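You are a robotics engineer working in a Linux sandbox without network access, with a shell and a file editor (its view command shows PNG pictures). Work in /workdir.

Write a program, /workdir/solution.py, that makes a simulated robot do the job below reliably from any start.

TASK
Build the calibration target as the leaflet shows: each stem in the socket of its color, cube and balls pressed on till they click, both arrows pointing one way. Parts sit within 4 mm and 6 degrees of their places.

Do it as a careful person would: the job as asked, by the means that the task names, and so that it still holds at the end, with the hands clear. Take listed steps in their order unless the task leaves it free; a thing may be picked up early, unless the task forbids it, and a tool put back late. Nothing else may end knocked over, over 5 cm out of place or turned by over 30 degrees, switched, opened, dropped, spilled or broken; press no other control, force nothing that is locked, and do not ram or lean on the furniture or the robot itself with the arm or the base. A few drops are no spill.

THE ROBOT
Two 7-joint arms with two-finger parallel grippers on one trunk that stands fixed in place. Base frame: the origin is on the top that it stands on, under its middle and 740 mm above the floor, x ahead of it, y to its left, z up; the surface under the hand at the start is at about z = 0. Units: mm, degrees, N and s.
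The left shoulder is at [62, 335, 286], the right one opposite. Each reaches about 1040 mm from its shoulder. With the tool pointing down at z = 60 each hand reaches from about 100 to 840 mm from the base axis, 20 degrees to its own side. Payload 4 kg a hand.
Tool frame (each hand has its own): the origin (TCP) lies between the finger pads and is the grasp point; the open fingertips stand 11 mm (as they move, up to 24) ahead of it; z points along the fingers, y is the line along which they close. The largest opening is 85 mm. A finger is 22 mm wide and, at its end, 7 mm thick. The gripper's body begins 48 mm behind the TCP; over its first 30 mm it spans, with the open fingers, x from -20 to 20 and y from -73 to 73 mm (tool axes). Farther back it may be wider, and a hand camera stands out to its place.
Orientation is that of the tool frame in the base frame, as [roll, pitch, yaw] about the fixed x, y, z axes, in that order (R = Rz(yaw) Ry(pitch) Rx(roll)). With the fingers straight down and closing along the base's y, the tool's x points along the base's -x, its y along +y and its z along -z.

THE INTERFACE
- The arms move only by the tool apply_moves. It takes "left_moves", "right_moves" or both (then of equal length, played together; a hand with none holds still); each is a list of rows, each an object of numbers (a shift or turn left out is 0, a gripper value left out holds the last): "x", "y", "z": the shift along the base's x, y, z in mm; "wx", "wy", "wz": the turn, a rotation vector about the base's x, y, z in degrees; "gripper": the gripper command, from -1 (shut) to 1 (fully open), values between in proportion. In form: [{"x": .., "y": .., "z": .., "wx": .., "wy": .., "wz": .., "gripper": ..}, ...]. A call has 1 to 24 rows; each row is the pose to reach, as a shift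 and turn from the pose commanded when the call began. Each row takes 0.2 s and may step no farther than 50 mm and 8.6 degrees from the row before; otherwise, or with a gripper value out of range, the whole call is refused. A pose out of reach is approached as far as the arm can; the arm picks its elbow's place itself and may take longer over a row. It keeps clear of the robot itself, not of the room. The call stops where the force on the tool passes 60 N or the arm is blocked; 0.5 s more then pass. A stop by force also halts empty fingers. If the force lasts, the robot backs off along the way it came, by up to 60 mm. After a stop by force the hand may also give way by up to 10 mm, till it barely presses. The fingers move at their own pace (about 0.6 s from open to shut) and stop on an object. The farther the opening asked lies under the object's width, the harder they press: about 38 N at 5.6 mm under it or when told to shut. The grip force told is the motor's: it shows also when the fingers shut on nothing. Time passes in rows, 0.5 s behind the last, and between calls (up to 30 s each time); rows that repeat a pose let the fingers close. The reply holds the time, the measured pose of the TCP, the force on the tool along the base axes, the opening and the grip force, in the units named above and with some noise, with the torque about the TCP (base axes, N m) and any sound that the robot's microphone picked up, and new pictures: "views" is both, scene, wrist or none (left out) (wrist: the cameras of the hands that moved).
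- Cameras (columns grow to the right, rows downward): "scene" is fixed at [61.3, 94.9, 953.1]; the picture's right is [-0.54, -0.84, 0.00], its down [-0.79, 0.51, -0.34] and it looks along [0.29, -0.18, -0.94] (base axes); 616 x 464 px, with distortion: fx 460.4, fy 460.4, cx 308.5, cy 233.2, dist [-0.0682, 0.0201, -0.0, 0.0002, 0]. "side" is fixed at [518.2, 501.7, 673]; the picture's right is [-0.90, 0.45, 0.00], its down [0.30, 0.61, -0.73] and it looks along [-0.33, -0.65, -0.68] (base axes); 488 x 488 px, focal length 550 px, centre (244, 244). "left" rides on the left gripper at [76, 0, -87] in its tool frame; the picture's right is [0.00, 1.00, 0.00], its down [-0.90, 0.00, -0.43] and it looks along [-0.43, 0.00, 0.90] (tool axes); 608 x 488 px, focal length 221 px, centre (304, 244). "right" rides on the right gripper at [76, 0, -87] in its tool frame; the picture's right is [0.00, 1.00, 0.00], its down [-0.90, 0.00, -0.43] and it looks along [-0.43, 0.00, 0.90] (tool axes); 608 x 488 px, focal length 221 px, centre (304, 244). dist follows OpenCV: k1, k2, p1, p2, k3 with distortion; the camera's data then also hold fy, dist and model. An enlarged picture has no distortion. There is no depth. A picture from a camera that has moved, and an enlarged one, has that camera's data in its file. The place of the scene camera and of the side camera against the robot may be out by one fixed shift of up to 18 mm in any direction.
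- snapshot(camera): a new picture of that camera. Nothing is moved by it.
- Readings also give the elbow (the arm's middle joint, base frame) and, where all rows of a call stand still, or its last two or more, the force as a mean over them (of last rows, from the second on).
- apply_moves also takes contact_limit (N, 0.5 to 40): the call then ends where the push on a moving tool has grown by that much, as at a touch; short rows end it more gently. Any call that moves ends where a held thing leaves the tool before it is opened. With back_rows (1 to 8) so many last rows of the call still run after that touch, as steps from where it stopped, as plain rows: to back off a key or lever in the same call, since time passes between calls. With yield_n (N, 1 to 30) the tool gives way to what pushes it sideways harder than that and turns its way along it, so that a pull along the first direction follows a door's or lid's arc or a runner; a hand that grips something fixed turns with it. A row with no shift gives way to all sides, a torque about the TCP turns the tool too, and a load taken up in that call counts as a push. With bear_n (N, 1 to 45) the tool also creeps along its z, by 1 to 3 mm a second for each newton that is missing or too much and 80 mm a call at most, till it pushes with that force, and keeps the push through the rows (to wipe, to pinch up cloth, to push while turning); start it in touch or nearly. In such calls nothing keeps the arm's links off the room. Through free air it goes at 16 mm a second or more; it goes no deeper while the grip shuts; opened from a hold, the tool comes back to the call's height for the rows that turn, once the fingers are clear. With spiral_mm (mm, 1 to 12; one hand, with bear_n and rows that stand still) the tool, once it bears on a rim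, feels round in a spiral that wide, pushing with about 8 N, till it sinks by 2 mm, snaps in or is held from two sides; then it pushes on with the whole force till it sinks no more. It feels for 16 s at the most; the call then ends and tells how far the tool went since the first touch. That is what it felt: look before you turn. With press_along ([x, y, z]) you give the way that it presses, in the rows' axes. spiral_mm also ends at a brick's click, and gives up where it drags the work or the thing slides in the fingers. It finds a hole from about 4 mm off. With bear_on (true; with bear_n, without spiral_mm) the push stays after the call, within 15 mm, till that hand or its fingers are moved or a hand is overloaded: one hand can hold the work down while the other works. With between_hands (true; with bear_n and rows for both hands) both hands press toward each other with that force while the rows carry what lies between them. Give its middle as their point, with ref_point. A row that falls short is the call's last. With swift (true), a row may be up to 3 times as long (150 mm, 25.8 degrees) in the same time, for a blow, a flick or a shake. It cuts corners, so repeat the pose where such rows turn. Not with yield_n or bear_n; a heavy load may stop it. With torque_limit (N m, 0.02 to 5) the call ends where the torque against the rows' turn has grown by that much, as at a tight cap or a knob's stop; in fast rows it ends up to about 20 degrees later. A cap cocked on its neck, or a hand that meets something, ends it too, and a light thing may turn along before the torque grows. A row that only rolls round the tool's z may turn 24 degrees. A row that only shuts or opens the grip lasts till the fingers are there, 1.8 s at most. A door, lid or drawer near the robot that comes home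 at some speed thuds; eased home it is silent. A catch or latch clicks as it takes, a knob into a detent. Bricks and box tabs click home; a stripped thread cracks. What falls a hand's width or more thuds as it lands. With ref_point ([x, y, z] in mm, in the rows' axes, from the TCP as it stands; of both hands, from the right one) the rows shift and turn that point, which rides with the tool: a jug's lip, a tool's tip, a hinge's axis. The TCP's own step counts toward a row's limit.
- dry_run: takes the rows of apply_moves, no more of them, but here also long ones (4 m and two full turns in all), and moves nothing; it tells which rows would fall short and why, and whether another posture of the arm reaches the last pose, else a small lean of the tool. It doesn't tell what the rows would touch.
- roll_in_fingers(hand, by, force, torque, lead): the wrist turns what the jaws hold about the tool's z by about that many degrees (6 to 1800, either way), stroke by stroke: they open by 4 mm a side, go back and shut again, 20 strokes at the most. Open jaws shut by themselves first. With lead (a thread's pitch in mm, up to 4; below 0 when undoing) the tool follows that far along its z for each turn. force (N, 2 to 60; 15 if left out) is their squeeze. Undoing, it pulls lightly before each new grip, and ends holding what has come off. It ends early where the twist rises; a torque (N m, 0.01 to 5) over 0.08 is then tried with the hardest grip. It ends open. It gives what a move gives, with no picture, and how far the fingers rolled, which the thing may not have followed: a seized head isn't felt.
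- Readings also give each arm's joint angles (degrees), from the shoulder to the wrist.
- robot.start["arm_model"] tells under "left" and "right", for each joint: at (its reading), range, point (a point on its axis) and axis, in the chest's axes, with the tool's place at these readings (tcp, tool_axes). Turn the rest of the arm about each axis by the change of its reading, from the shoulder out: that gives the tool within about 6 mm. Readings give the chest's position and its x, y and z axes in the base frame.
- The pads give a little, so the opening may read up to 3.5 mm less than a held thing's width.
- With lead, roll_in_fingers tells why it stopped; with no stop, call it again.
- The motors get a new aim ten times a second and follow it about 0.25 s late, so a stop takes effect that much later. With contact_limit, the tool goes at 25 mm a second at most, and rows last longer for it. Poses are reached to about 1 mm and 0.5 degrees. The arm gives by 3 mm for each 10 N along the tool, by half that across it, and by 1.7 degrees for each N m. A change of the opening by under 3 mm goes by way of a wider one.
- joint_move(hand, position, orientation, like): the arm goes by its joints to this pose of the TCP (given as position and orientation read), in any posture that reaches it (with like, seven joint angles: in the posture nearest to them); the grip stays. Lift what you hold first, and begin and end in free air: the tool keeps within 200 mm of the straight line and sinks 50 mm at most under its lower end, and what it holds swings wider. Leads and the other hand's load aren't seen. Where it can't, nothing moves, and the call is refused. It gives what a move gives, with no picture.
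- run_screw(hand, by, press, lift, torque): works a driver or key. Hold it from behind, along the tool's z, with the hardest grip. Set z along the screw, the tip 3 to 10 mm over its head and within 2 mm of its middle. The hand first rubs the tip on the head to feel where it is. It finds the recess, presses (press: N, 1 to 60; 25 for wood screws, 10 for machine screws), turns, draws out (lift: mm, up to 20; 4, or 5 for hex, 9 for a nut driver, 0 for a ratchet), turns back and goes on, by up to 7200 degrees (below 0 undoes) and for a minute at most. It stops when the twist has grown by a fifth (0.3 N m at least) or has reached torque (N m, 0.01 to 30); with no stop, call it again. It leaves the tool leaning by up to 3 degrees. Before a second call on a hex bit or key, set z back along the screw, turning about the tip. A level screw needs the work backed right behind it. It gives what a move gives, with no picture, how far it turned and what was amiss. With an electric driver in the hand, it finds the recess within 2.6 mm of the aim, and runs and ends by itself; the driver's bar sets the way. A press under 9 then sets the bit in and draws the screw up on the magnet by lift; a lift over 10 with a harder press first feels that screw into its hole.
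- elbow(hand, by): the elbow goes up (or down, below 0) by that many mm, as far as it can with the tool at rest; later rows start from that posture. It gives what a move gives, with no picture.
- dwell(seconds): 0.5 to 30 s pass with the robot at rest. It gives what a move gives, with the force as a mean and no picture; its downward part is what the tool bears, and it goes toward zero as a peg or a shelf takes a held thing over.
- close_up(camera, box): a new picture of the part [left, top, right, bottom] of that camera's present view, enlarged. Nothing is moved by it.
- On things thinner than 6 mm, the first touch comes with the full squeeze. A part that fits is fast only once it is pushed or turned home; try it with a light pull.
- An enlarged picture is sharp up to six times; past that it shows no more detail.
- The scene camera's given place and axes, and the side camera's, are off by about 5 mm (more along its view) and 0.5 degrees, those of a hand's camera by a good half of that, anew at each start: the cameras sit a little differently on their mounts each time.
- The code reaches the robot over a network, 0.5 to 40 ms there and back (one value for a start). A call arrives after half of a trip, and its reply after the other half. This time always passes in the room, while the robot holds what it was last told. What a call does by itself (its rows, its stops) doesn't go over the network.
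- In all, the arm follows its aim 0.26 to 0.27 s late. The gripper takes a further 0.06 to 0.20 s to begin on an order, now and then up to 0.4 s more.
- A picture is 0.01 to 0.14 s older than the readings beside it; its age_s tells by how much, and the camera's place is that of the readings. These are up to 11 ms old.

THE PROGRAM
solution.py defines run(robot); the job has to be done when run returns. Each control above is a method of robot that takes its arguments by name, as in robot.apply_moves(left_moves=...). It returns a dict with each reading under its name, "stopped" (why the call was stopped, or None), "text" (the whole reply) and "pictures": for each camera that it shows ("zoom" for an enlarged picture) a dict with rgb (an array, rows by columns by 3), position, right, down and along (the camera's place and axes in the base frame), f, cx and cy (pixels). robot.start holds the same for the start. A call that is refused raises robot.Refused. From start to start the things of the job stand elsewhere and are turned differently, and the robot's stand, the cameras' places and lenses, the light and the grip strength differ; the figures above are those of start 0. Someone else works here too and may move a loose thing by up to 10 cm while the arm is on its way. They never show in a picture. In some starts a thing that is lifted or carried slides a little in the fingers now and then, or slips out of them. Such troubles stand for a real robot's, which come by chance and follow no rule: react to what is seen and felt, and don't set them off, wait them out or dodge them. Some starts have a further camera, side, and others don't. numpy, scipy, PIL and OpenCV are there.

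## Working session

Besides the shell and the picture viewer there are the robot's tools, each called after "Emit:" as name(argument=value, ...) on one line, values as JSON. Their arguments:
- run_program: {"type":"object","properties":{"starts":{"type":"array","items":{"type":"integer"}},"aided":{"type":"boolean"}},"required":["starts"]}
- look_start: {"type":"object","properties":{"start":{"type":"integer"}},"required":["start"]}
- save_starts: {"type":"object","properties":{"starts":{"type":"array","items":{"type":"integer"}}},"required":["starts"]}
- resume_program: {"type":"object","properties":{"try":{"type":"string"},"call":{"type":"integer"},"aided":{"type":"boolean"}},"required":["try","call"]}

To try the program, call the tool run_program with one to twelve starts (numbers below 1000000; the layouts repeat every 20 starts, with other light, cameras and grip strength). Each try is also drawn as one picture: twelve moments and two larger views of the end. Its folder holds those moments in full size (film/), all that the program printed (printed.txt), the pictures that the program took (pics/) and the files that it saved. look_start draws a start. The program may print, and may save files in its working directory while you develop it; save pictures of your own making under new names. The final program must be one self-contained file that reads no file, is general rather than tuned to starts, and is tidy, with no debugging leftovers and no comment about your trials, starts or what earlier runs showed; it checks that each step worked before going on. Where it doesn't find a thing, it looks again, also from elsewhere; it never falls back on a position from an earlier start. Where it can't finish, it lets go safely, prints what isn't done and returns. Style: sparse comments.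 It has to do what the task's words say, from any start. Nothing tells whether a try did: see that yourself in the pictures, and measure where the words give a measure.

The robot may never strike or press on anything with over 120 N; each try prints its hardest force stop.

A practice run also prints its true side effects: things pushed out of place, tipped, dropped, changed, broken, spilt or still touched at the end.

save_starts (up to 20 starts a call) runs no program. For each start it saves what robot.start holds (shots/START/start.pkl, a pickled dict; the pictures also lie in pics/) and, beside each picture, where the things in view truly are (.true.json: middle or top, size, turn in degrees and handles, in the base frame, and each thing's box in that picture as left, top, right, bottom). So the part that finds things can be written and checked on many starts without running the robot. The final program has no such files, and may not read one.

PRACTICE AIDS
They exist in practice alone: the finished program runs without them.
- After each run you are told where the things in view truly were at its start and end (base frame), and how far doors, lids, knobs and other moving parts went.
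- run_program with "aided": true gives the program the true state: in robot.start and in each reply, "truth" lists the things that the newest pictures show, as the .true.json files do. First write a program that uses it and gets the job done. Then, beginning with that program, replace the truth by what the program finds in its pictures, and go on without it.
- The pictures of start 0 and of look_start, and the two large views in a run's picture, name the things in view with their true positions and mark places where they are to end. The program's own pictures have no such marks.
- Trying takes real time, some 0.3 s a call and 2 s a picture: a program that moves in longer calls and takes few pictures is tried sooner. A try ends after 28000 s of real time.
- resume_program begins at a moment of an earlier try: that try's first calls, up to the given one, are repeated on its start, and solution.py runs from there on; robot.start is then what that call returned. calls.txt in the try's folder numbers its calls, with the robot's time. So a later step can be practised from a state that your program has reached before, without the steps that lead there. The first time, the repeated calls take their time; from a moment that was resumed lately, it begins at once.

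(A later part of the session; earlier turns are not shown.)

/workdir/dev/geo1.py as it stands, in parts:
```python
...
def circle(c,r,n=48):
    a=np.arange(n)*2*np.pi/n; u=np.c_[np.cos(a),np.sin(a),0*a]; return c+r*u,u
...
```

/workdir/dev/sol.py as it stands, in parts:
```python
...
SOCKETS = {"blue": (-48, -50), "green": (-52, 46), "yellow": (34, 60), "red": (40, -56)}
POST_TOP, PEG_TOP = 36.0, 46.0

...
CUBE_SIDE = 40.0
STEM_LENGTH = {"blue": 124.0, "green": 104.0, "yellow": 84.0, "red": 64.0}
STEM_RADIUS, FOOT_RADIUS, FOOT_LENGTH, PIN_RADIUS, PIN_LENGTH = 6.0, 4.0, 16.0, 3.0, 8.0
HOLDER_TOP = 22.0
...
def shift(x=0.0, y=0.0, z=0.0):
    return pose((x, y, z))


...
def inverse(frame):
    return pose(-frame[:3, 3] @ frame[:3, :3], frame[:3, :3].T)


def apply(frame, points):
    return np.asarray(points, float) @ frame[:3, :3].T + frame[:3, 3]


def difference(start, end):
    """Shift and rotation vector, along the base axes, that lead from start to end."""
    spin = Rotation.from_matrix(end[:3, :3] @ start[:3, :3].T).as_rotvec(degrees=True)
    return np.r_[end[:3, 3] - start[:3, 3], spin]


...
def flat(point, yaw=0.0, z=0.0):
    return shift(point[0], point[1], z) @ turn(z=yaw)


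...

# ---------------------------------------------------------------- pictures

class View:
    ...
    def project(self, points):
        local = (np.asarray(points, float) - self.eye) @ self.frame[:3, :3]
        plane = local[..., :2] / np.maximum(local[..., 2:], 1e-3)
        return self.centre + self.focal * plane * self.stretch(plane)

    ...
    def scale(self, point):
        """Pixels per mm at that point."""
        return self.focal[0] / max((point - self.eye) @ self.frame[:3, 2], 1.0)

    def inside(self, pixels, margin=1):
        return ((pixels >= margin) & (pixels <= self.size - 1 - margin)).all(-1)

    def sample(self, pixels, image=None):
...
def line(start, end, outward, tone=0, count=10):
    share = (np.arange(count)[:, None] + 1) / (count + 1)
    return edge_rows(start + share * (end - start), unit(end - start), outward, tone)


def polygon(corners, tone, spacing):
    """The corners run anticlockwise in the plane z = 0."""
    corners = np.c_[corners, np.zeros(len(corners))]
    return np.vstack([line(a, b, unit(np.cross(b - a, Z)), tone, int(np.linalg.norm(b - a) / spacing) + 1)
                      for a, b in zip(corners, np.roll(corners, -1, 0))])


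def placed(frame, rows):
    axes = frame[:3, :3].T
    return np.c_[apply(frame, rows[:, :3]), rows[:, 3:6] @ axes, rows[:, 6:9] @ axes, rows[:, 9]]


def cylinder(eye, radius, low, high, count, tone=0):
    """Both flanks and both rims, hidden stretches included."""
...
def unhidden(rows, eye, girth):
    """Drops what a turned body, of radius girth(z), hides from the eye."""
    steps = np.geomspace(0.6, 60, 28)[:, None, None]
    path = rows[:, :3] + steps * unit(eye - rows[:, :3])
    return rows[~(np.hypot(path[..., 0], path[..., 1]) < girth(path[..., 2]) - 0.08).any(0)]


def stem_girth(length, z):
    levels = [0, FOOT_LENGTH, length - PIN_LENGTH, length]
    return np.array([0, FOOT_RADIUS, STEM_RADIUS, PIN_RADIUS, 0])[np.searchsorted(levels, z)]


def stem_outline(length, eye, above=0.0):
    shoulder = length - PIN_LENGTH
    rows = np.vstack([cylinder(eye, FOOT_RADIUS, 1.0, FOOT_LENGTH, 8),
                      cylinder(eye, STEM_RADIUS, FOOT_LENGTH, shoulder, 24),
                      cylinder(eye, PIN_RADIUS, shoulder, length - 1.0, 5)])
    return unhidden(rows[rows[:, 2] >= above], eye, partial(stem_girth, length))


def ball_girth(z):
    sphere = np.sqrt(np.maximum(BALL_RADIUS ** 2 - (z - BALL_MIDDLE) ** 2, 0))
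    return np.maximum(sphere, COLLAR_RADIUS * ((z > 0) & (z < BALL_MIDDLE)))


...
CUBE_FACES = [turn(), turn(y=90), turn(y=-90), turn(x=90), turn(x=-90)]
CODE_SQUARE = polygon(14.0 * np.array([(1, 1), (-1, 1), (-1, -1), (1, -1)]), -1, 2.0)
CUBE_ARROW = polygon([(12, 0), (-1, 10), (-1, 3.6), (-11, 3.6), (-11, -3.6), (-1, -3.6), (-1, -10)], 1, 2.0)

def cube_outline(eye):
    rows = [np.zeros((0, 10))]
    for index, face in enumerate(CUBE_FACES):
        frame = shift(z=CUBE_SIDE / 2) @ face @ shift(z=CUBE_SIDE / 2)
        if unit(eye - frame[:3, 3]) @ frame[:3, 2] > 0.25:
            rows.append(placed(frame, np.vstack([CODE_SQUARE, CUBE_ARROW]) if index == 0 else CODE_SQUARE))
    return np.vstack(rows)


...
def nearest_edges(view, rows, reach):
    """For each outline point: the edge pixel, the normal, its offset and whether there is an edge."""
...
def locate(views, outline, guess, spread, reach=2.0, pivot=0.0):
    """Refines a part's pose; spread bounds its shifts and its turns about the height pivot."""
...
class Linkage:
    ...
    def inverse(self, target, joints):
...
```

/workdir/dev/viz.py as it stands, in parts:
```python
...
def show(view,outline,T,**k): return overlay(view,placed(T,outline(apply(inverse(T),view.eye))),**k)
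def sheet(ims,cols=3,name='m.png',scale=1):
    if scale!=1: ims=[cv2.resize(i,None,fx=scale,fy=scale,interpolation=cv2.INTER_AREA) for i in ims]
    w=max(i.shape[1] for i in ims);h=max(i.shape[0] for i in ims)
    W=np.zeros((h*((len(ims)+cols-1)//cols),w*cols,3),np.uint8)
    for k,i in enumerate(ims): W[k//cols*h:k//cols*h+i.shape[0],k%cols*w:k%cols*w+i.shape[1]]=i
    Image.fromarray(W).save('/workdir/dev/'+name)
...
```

View /workdir/dev/m.png

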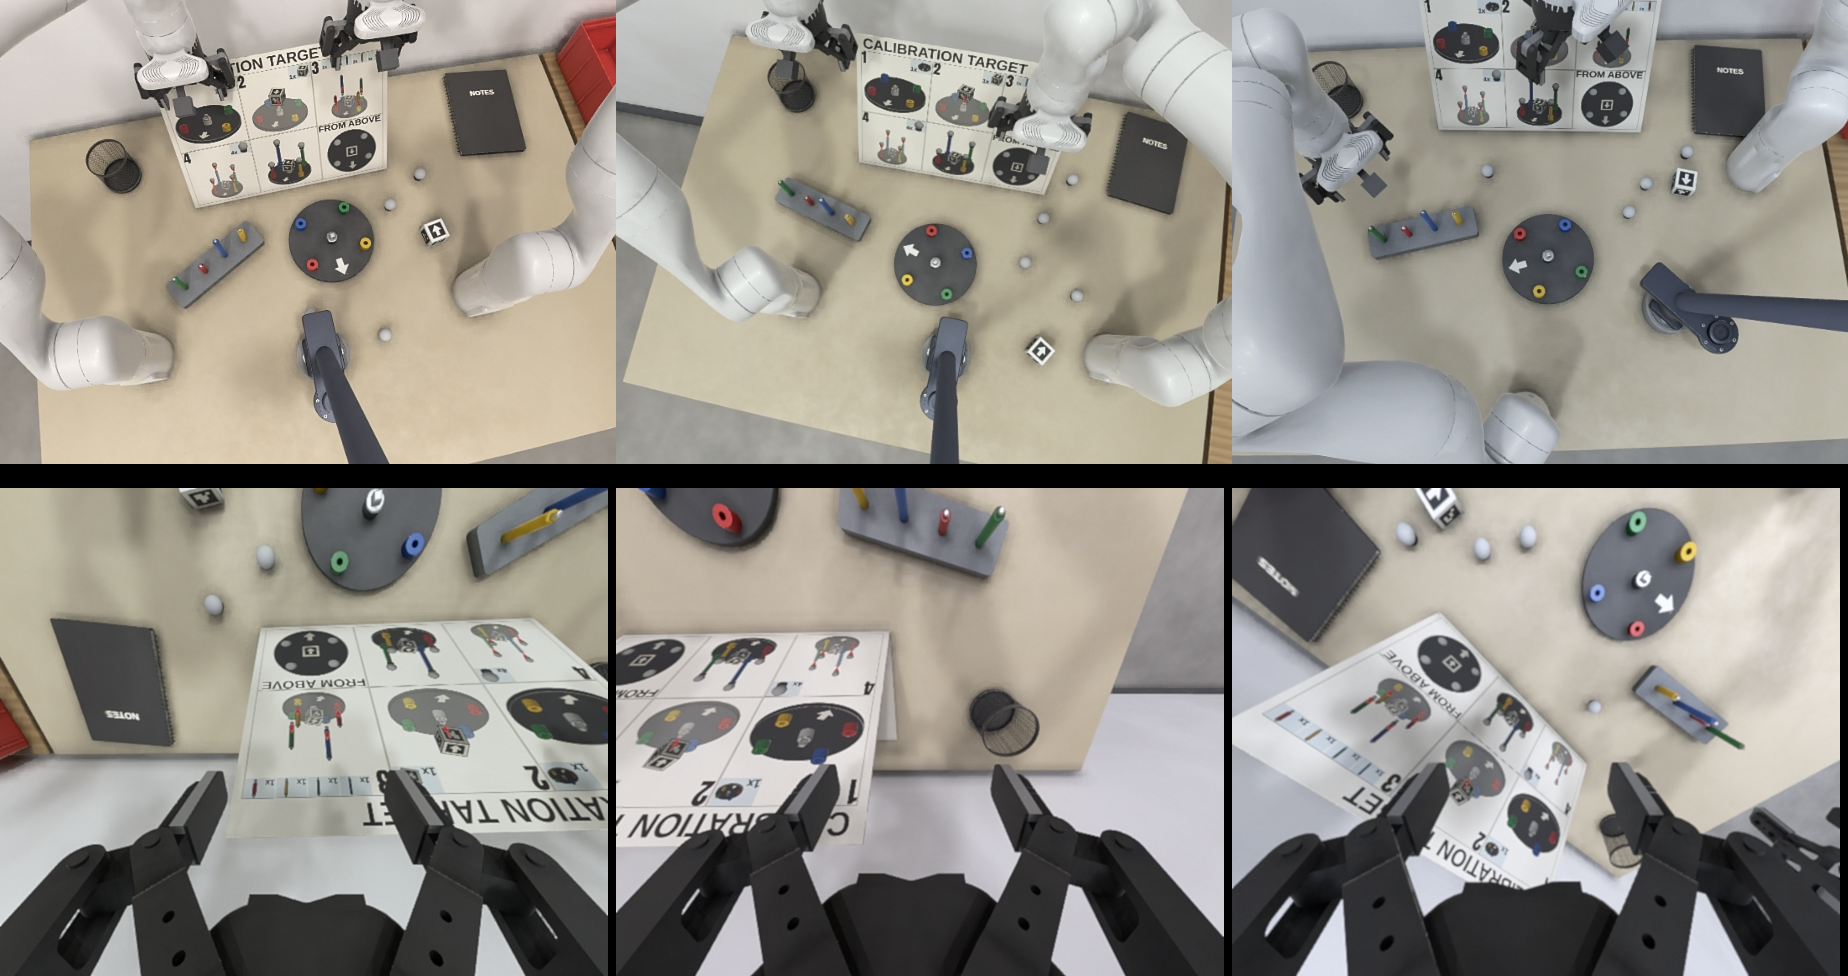

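```bash
cd /workdir; cat > dev/tr.py <<'E'
import json,glob,pickle,numpy as np
def truth(n):
    out=[];
    for f in sorted(glob.glob(f'/workdir/shots/{n}/pics/*.true.json')):
        j=json.load(open(f)); j=j if isinstance(j,list) else j['things']
        for t in j:
            if not any(t['name']==o['name'] and np.allclose(t['centre'],o['centre'],atol=2) for o in out): out.append(t)
    return out
def start(n): return pickle.load(open(f'/workdir/shots/{n}/start.pkl','rb'))
E
cd dev; python3 - <<'E'
from tr import *
def d(p,t):
    a=np.radians(t['yaw']); u=np.array([np.cos(a),np.sin(a)]); v=np.array([-u[1],u[0]])
    q=np.array(p[:2])-t['centre'][:2]
    if t['name'] in('target base','pen pot','marker ball'): return np.hypot(*q)-t['size'][0]/2
    return np.hypot(max(abs(q@u)-t['size'][0]/2,0),max(abs(q@v)-t['size'][1]/2,0))
for n in range(20):
    T=truth(n); s=f'{n:2d} '
    parts=[t for t in T if t['name'] in('marker ball','code cube')]
    for name in('leaflet','pen pot','notebook','stem holder','target base','parts bin'):
        o=[t for t in T if t['name']==name]
        s+=f" {name[:7]}:"+(f"{min(d(p['centre'],o[0]) for p in parts):4.0f}" if o else '   -')
    s+=' part:%3.0f'%min(np.hypot(*(np.array(a['centre'])-b['centre'])[:2]) for a in parts for b in parts if a is not b)
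    L=[t for t in T if t['name']=='leaflet'][0]; B=[t for t in T if t['name']=='target base'][0]; st=[t for t in T if t['name'].endswith(' stem')]
    P=[t for t in T if t['name']=='pen pot']
    s+=' | base-leaf %3.0f stem-leaf %3.0f stem-base %3.0f stem-pot %s'%(d(B['centre'],L),min(d(x['centre'],L) for x in st),min(d(x['centre'],B) for x in st), '%3.0f'%min(d(x['centre'],P[0]) for x in st) if P else '-')
    s+=' n=%d'%len(parts)+' '+str({t['name'] for t in T}-{'leaflet','pen pot','notebook','stem holder','target base','parts bin','marker ball','code cube','red stem','blue stem','green stem','yellow stem'})
    print(s)
E
```

```text
 0  leaflet:  88 pen pot: 531 noteboo: 102 stem ho: 298 target :  79 parts b:   - part: 93 | base-leaf 143 stem-leaf  80 stem-base 102 stem-pot 188 n=5 set()
 1  leaflet:  75 pen pot: 457 noteboo: 194 stem ho:  68 target :  52 parts b:   - part:113 | base-leaf 139 stem-leaf 193 stem-base 110 stem-pot 282 n=5 set()
 2  leaflet:  96 pen pot: 315 noteboo:   - stem ho:  79 target :  94 parts b:   - part: 69 | base-leaf 270 stem-leaf 207 stem-base  95 stem-pot 290 n=5 set()
 3  leaflet:  58 pen pot: 422 noteboo:  64 stem ho: 265 target :  64 parts b:   - part: 56 | base-leaf 213 stem-leaf 248 stem-base 119 stem-pot 268 n=5 set()
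 4  leaflet:  70 pen pot: 467 noteboo: 106 stem ho: 173 target :  58 parts b:   - part: 96 | base-leaf 131 stem-leaf  95 stem-base  90 stem-pot 252 n=5 set()
 5  leaflet:  69 pen pot: 600 noteboo: 106 stem ho: 356 target : 100 parts b: 288 part: 49 | base-leaf 190 stem-leaf 226 stem-base 121 stem-pot 321 n=5 set()
 6  leaflet: 105 pen pot: 579 noteboo:  51 stem ho: 151 target :  54 parts b: 363 part:101 | base-leaf 178 stem-leaf 232 stem-base 110 stem-pot 307 n=5 set()
 7  leaflet:  75 pen pot: 538 noteboo: 119 stem ho: 284 target :  59 parts b:   - part:110 | base-leaf 157 stem-leaf 265 stem-base 125 stem-pot 308 n=5 set()
 8  leaflet:  54 pen pot: 590 noteboo:  80 stem ho: 344 target : 103 parts b:   - part:105 | base-leaf 196 stem-leaf 133 stem-base 110 stem-pot 203 n=5 set()
 9  leaflet:  73 pen pot: 590 noteboo: 140 stem ho: 368 target :  93 parts b:   - part: 69 | base-leaf 141 stem-leaf 117 stem-base 135 stem-pot 165 n=5 set()
10  leaflet: 114 pen pot: 418 noteboo:  45 stem ho: 168 target :  69 parts b:   - part: 78 | base-leaf 316 stem-leaf  73 stem-base 227 stem-pot 174 n=5 set()
11  leaflet:  44 pen pot: 535 noteboo: 183 stem ho: 313 target :  76 parts b:   - part:113 | base-leaf 107 stem-leaf 154 stem-base 107 stem-pot 205 n=5 set()
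12  leaflet:  66 pen pot: 523 noteboo: 138 stem ho: 307 target :  68 parts b:   - part: 80 | base-leaf 182 stem-leaf 168 stem-base 109 stem-pot 249 n=5 set()
13  leaflet:  81 pen pot: 559 noteboo:  49 stem ho:   - target :  82 parts b:   - part:107 | base-leaf 186 stem-leaf 205 stem-base  75 stem-pot 242 n=5 set()
14  leaflet:  93 pen pot: 281 noteboo: 142 stem ho:  90 target :  48 parts b: 417 part: 63 | base-leaf 115 stem-leaf 191 stem-base 171 stem-pot 270 n=5 set()
15  leaflet:  64 pen pot: 454 noteboo: 132 stem ho: 144 target :  69 parts b:   - part: 91 | base-leaf 129 stem-leaf 174 stem-base 162 stem-pot 149 n=5 set()
16  leaflet: 100 pen pot: 623 noteboo:  42 stem ho: 361 target : 117 parts b: 258 part: 91 | base-leaf 167 stem-leaf 105 stem-base 109 stem-pot 198 n=5 set()
17  leaflet:  56 pen pot: 408 noteboo:  83 stem ho:  97 target :  88 parts b:   - part:103 | base-leaf 306 stem-leaf 228 stem-base  95 stem-pot 322 n=5 set()
18  leaflet:  64 pen pot: 326 noteboo: 171 stem ho:  57 target :  97 parts b:   - part: 82 | base-leaf 290 stem-leaf 288 stem-base 167 stem-pot 321 n=5 set()
19  leaflet: 220 pen pot: 651 noteboo: 112 stem ho: 368 target : 115 parts b:   - part: 69 | base-leaf 185 stem-leaf  94 stem-base 135 stem-pot 168 n=5 set()
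```

```bash
cd /workdir/dev; sed -i 's/POST_TOP, PEG_TOP = 36.0/POST_TOP, PEG_TOP = 34.0/' src/00_head.py; cat src/[0-5]*.py > sol.py; cat >> viz.py <<'E'
def kept(f):
    d=pickle.load(open(f,'rb')); return View(d,d['frame'])
E
python3 - <<'E'
from viz import *
R='../runs/009_start15/'
T=pickle.load(open(R+'stempose.pkl','rb'))
ims=[]
for n in('side0','side2','stemon','stemin','pin','post'):
    v=kept(R+n+'.pkl'); ims.append(v.rgb); print(n,v.focal,v.eye,v.size)
sheet(ims,3)
E
```

```text
side0 [1313.4 1313.4] [ 301.84 -288.27  376.41] [608 488]
side2 [1313.4 1313.4] [ 301.85 -288.27  376.41] [608 488]
stemon [1210.1 1210.1] [357.98  24.63 273.24] [608 488]
stemin [510.4 510.4] [357.69  26.63 284.53] [608 488]
pin [1315.5 1315.5] [331.54  78.4  278.86] [608 488]
post [1313.4 1313.4] [336.4   13.24 203.59] [608 488]
```

View /workdir/dev/m.png

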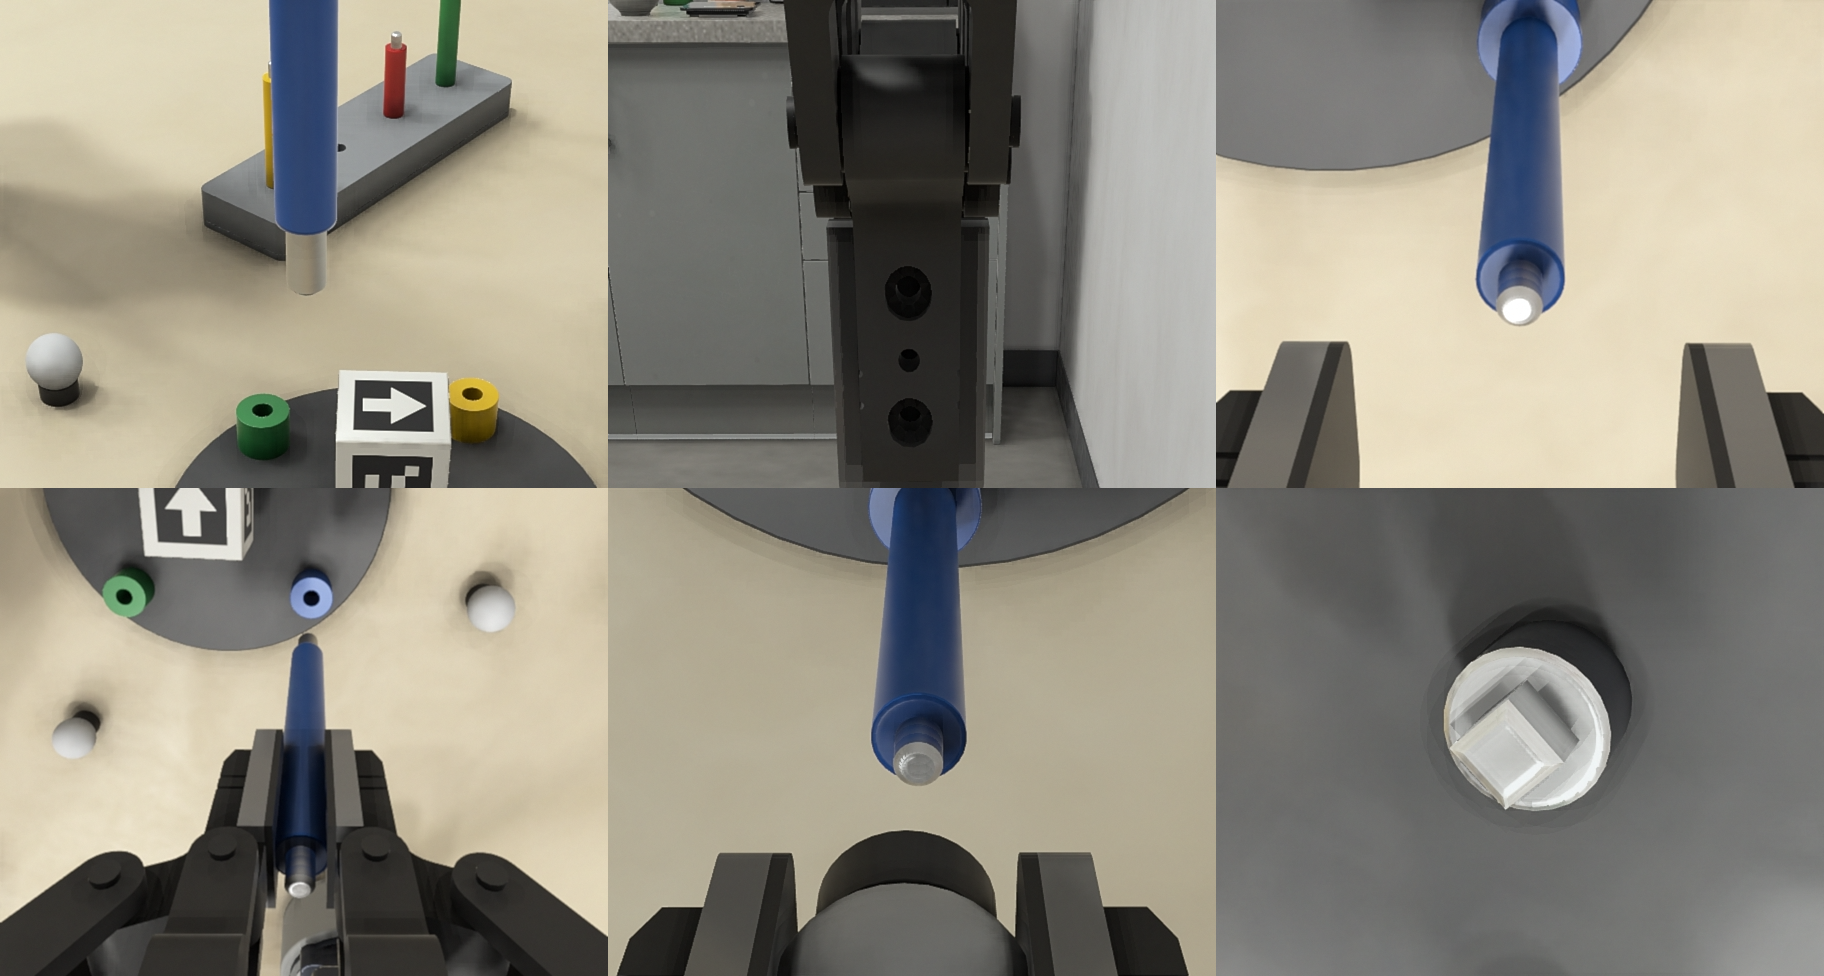

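```bash
cd /workdir/dev; python3 - <<'E'
from viz import *
R='../runs/009_start15/'
T=pickle.load(open(R+'stempose.pkl','rb'))
B=flat((328.9,75.2),-2.6)
S=B@shift(-48,-50,16)
def crop(im,c,h,s): 
    c=np.array(c)*s; return im[max(0,int(c[1]-h*s)):int(c[1]+h*s),max(0,int(c[0]-h*s)):int(c[0]+h*s)]
ims=[]
f=partial(stem_outline,124,above=23)
v=kept(R+'side0.pkl'); P,s=locate([v],partial(stem_outline,124),T,[2,2,0,0,0,0],2); print(difference(T,P),s)
ims.append(crop(show(v,partial(stem_outline,124),P,s=5),(305,255),55,5))
for n,c in(('stemon',(304,280)),('pin',(310,245))):
    v=kept(R+n+'.pkl'); P,s=locate([v],f,S,[1,1,0,.3,.3,0],2); print(difference(S,P),s)
    ims.append(crop(show(v,f,P,s=5),c,55,5))
for n in('cubeon',):
    v=kept(R+n+'.pkl'); C=B@shift(z=34); P,s=locate([v],cube_outline,C,[2,2,0,0,0,2],2); print(difference(C,P),s)
    ims.append(show(v,cube_outline,P))
    rows=placed(P,cube_outline(apply(inverse(P),v.eye))); e,nn,o,fd=nearest_edges(v,rows,1)
    sc=v.scale(P[:3,3]+40*Z); n1=len(CODE_SQUARE);n2=len(CUBE_ARROW)
    print('square',(o[:n1]/sc).reshape(4,-1).mean(1),'arrow',(o[n1:n1+n2]/sc).round(2),'side',(o[n1+n2:]/sc).reshape(-1,15).mean(1))
sheet(ims,2)
E
```

```text
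[-0.27  0.94 -0.   -0.   -0.    0.  ] 0.3157894736842105
[-0.3   0.18 -0.    0.03  0.08  0.  ] 0.9
[-0.2   0.19 -0.   -0.06  0.11  0.  ] 0.9090909090909091
[-0.04 -0.04  0.   -0.   -0.   -0.14] 0.6625766871165644
square [ 0.2   0.48  0.17 -0.15] arrow [-0.15 -0.09 -0.07 -0.04 -0.02  0.    0.01  0.03  0.08  0.27  0.27  0.26  0.26 -0.05 -0.04 -0.03 -0.02 -0.03 -0.05  0.37  0.35  0.35  0.34  0.   -0.   -0.01 -0.01 -0.03 -0.04  0.17  0.18  0.18  0.17
  0.11  0.07  0.   -0.06 -0.11 -0.17 -0.22 -0.3  -0.33] side [ 0.32 -0.14  0.05  0.14]
```

View /workdir/dev/m.png

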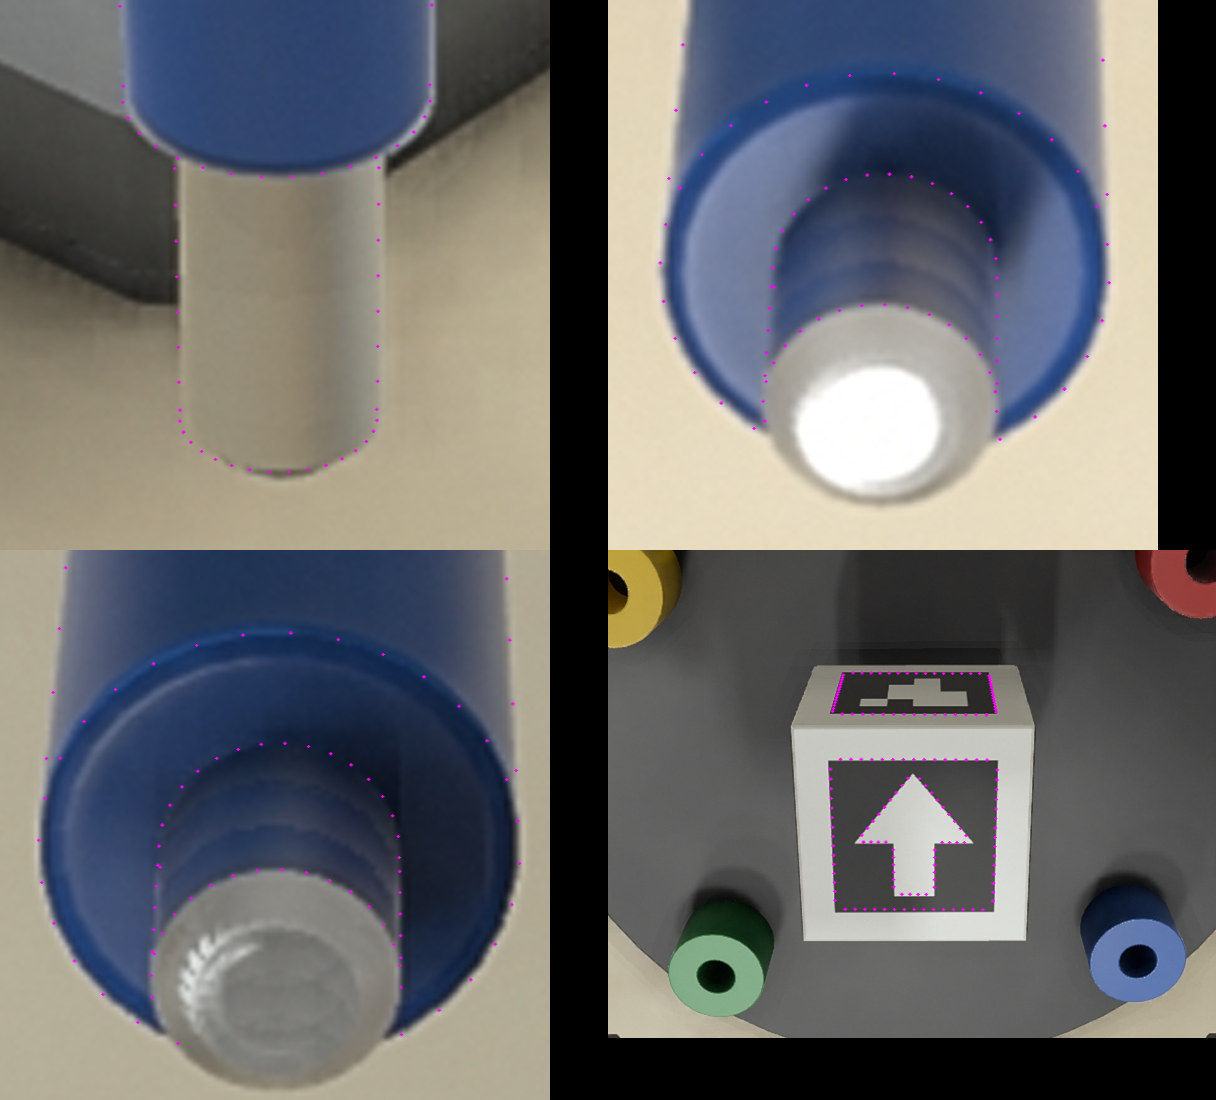

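```bash
cd /workdir/dev; python3 - <<'E'
import re
p='src/10_vision.py'; s=open(p).read()
old=s[s.index('def stem_girth'):s.index('def ball_girth')]
new='''def stem_girth(length, z):
    shoulder = length - PIN_LENGTH
    profile = [(0, FOOT_RADIUS - 1), (1, FOOT_RADIUS), (FOOT_LENGTH, FOOT_RADIUS),
               (FOOT_LENGTH + 0.4, STEM_RADIUS), (shoulder - 0.5, STEM_RADIUS), (shoulder - 0.1, STEM_RADIUS - 0.5),
               (shoulder, PIN_RADIUS), (length - 1, PIN_RADIUS), (length, PIN_RADIUS - 1)]
    return np.interp(z, *zip(*profile), left=0, right=0)


def stem_outline(length, eye, above=0.0):
    shoulder = length - PIN_LENGTH
    rows = np.vstack([cylinder(eye, FOOT_RADIUS, 1.0, FOOT_LENGTH, 8),
                      cylinder(eye, STEM_RADIUS, FOOT_LENGTH + 0.4, shoulder - 0.5, 24),
                      cylinder(eye, PIN_RADIUS, shoulder, length - 1.0, 5)])
    return unhidden(rows[rows[:, 2] >= above], eye, partial(stem_girth, length))


'''
s=s.replace(old,new)
s=s.replace("polygon(14.0 *","polygon(14.12 *").replace("[(12, 0), (-1, 10), (-1, 3.6), (-11, 3.6), (-11, -3.6), (-1, -3.6), (-1, -10)]","[(12, 0), (-1, 10.3), (-1, 3.6), (-11, 3.6), (-11, -3.6), (-1, -3.6), (-1, -10.3)]")
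s=s.replace("@ face @ shift(z=CUBE_SIDE / 2)","@ face @ shift(z=CUBE_SIDE / 2 + 0.3)")
open(p,'w').write(s)
E
sed -i 's/PIN_LENGTH = 6.0, 4.0/PIN_LENGTH = 5.92, 4.0/' src/00_head.py; cat src/[0-5]*.py > sol.py
python3 - <<'E'
from viz import *
R='../runs/009_start15/'
B=flat((328.9,75.2),-2.6)
S=B@shift(-48,-50,16)
f=partial(stem_outline,124,above=23)
for n in('stemon','pin'):
    v=kept(R+n+'.pkl'); P,s=locate([v],f,S,[1,1,2,.5,.5,0],2,120); print(difference(S,P),apply(P,124*Z)-apply(S,124*Z),s)
v=kept(R+'cubeon.pkl'); C=B@shift(z=34); P,s=locate([v],cube_outline,C,[2,2,3,2,2,2],2); print(difference(C,P),s)
E
cat > t2.py <<'E'
from viz import *
from tr import *
import matplotlib; matplotlib.use('Agg'); import matplotlib.pyplot as plt
fig,ax=plt.subplots(1,2,figsize=(18,9))
def ab(c):
    l=np.log(c+8); return np.stack([l[...,0]-l[...,1],(l[...,0]+l[...,1])/2-l[...,2],l.mean(-1)],-1)
rng=np.random.default_rng(0)
for n in range(20):
    s=start(n);T=truth(n)
    for cam,p in s['pictures'].items():
        v=View(p)
        g=np.c_[rng.uniform(100,420,600),rng.uniform(-300,300,600),np.zeros(600)]
        u=v.project(g); u=u[v.inside(u)&((u[:,1]<270)|(cam in('scene','side')))]
        if len(u)<60: continue
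        c=ab(v.sample(u)); ok=(c[:,1]>.05)&(c[:,2]>4.3)
        if ok.sum()<30: continue
        m=np.median(c[ok],0); 
        if cam=='scene': print(n,cam,m)
        ax[0].plot(*(c-m)[:100,:2].T,'.',color='tan',ms=2); ax[1].plot(*(c-m)[:100,1:].T,'.',color='tan',ms=2)
        for t in T:
            nm=t['name'].split()[0]; P=np.array([t['centre']])
            if nm=='marker': P[0,2]=20
            u=v.project(P)
            if nm in SOCKETS or nm=='marker':
                if v.inside(u,5)[0] and (cam in('scene','side') or u[0,1]<270):
                    c=ab(v.sample(u))-m; col={'marker':'k','yellow':'orange'}.get(nm,nm); mk='o' if cam=='scene' else 'x'
                    ax[0].plot(*c[:,:2].T,mk,color=col,ms=4); ax[1].plot(*c[:,1:].T,mk,color=col,ms=4)
for a in ax:a.grid()
plt.tight_layout(); plt.savefig('m.png',dpi=80)
E
python3 t2.py
```

```text
[-0.64  0.26 -0.02  0.07  0.22 -0.  ] [-0.15  0.12 -0.02] 0.9029850746268657
[-0.06  0.32  0.1  -0.01  0.06 -0.  ] [0.06 0.35 0.1 ] 0.8582089552238806
[-0.11  0.03  0.4   0.09  0.08  0.24] 0.9938650306748467Traceback (most recent call last):
  File "/workdir/dev/t2.py", line 3, in <module>
    import matplotlib; matplotlib.use('Agg'); import matplotlib.pyplot as plt
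    ^^^^^^^^^^^^^^^^^
ModuleNotFoundError: No module named 'matplotlib'
```

```bash
cd /workdir/dev; python3 - <<'E'
s=open('t2.py').read()
s=s.replace("import matplotlib; matplotlib.use('Agg'); import matplotlib.pyplot as plt\nfig,ax=plt.subplots(1,2,figsize=(18,9))",'''
class A:
    def __init__(s): s.im=np.full((800,800,3),255,np.uint8)
    def plot(s,x,y,mk,color,ms):
        col={'tan':(210,180,140),'k':(0,0,0),'red':(255,0,0),'green':(0,160,0),'blue':(0,0,255),'orange':(255,170,0)}[color]
        for a,b in zip(x,y):
            p=(int(400+a*230),int(400-b*230))
            if mk=='x': cv2.drawMarker(s.im,p,col,cv2.MARKER_TILTED_CROSS,7)
            else: cv2.circle(s.im,p,ms-1,col,-1)
    def grid(s):
        for k in np.arange(-1.5,1.6,.5):
            q=int(400+k*230); cv2.line(s.im,(q,0),(q,800),(200,200,200)); cv2.line(s.im,(0,q),(800,q),(200,200,200))
ax=[A(),A()]''').replace("plt.tight_layout(); plt.savefig('m.png',dpi=80)","sheet([a.im for a in ax],2)")
open('t2.py','w').write(s)
E
python3 t2.py
```

```text
0 scene [0.04 0.14 5.1 ]
1 scene [0.04 0.11 5.09]
2 scene [0.02 0.09 5.1 ]
3 scene [0.07 0.19 5.08]
4 scene [0.08 0.19 5.13]
5 scene [0.04 0.15 5.03]
6 scene [0.05 0.19 5.11]
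7 scene [0.07 0.16 5.17]
8 scene [0.04 0.16 5.14]
9 scene [0.07 0.15 5.15]
10 scene [0.05 0.13 5.11]
11 scene [0.06 0.17 5.11]
12 scene [0.03 0.18 5.12]
13 scene [0.03 0.11 5.1 ]
14 scene [0.04 0.16 5.12]
15 scene [0.06 0.18 5.15]
16 scene [0.05 0.19 5.04]
17 scene [0.08 0.25 5.2 ]
18 scene [0.05 0.11 5.2 ]
19 scene [0.09 0.21 5.07]
```

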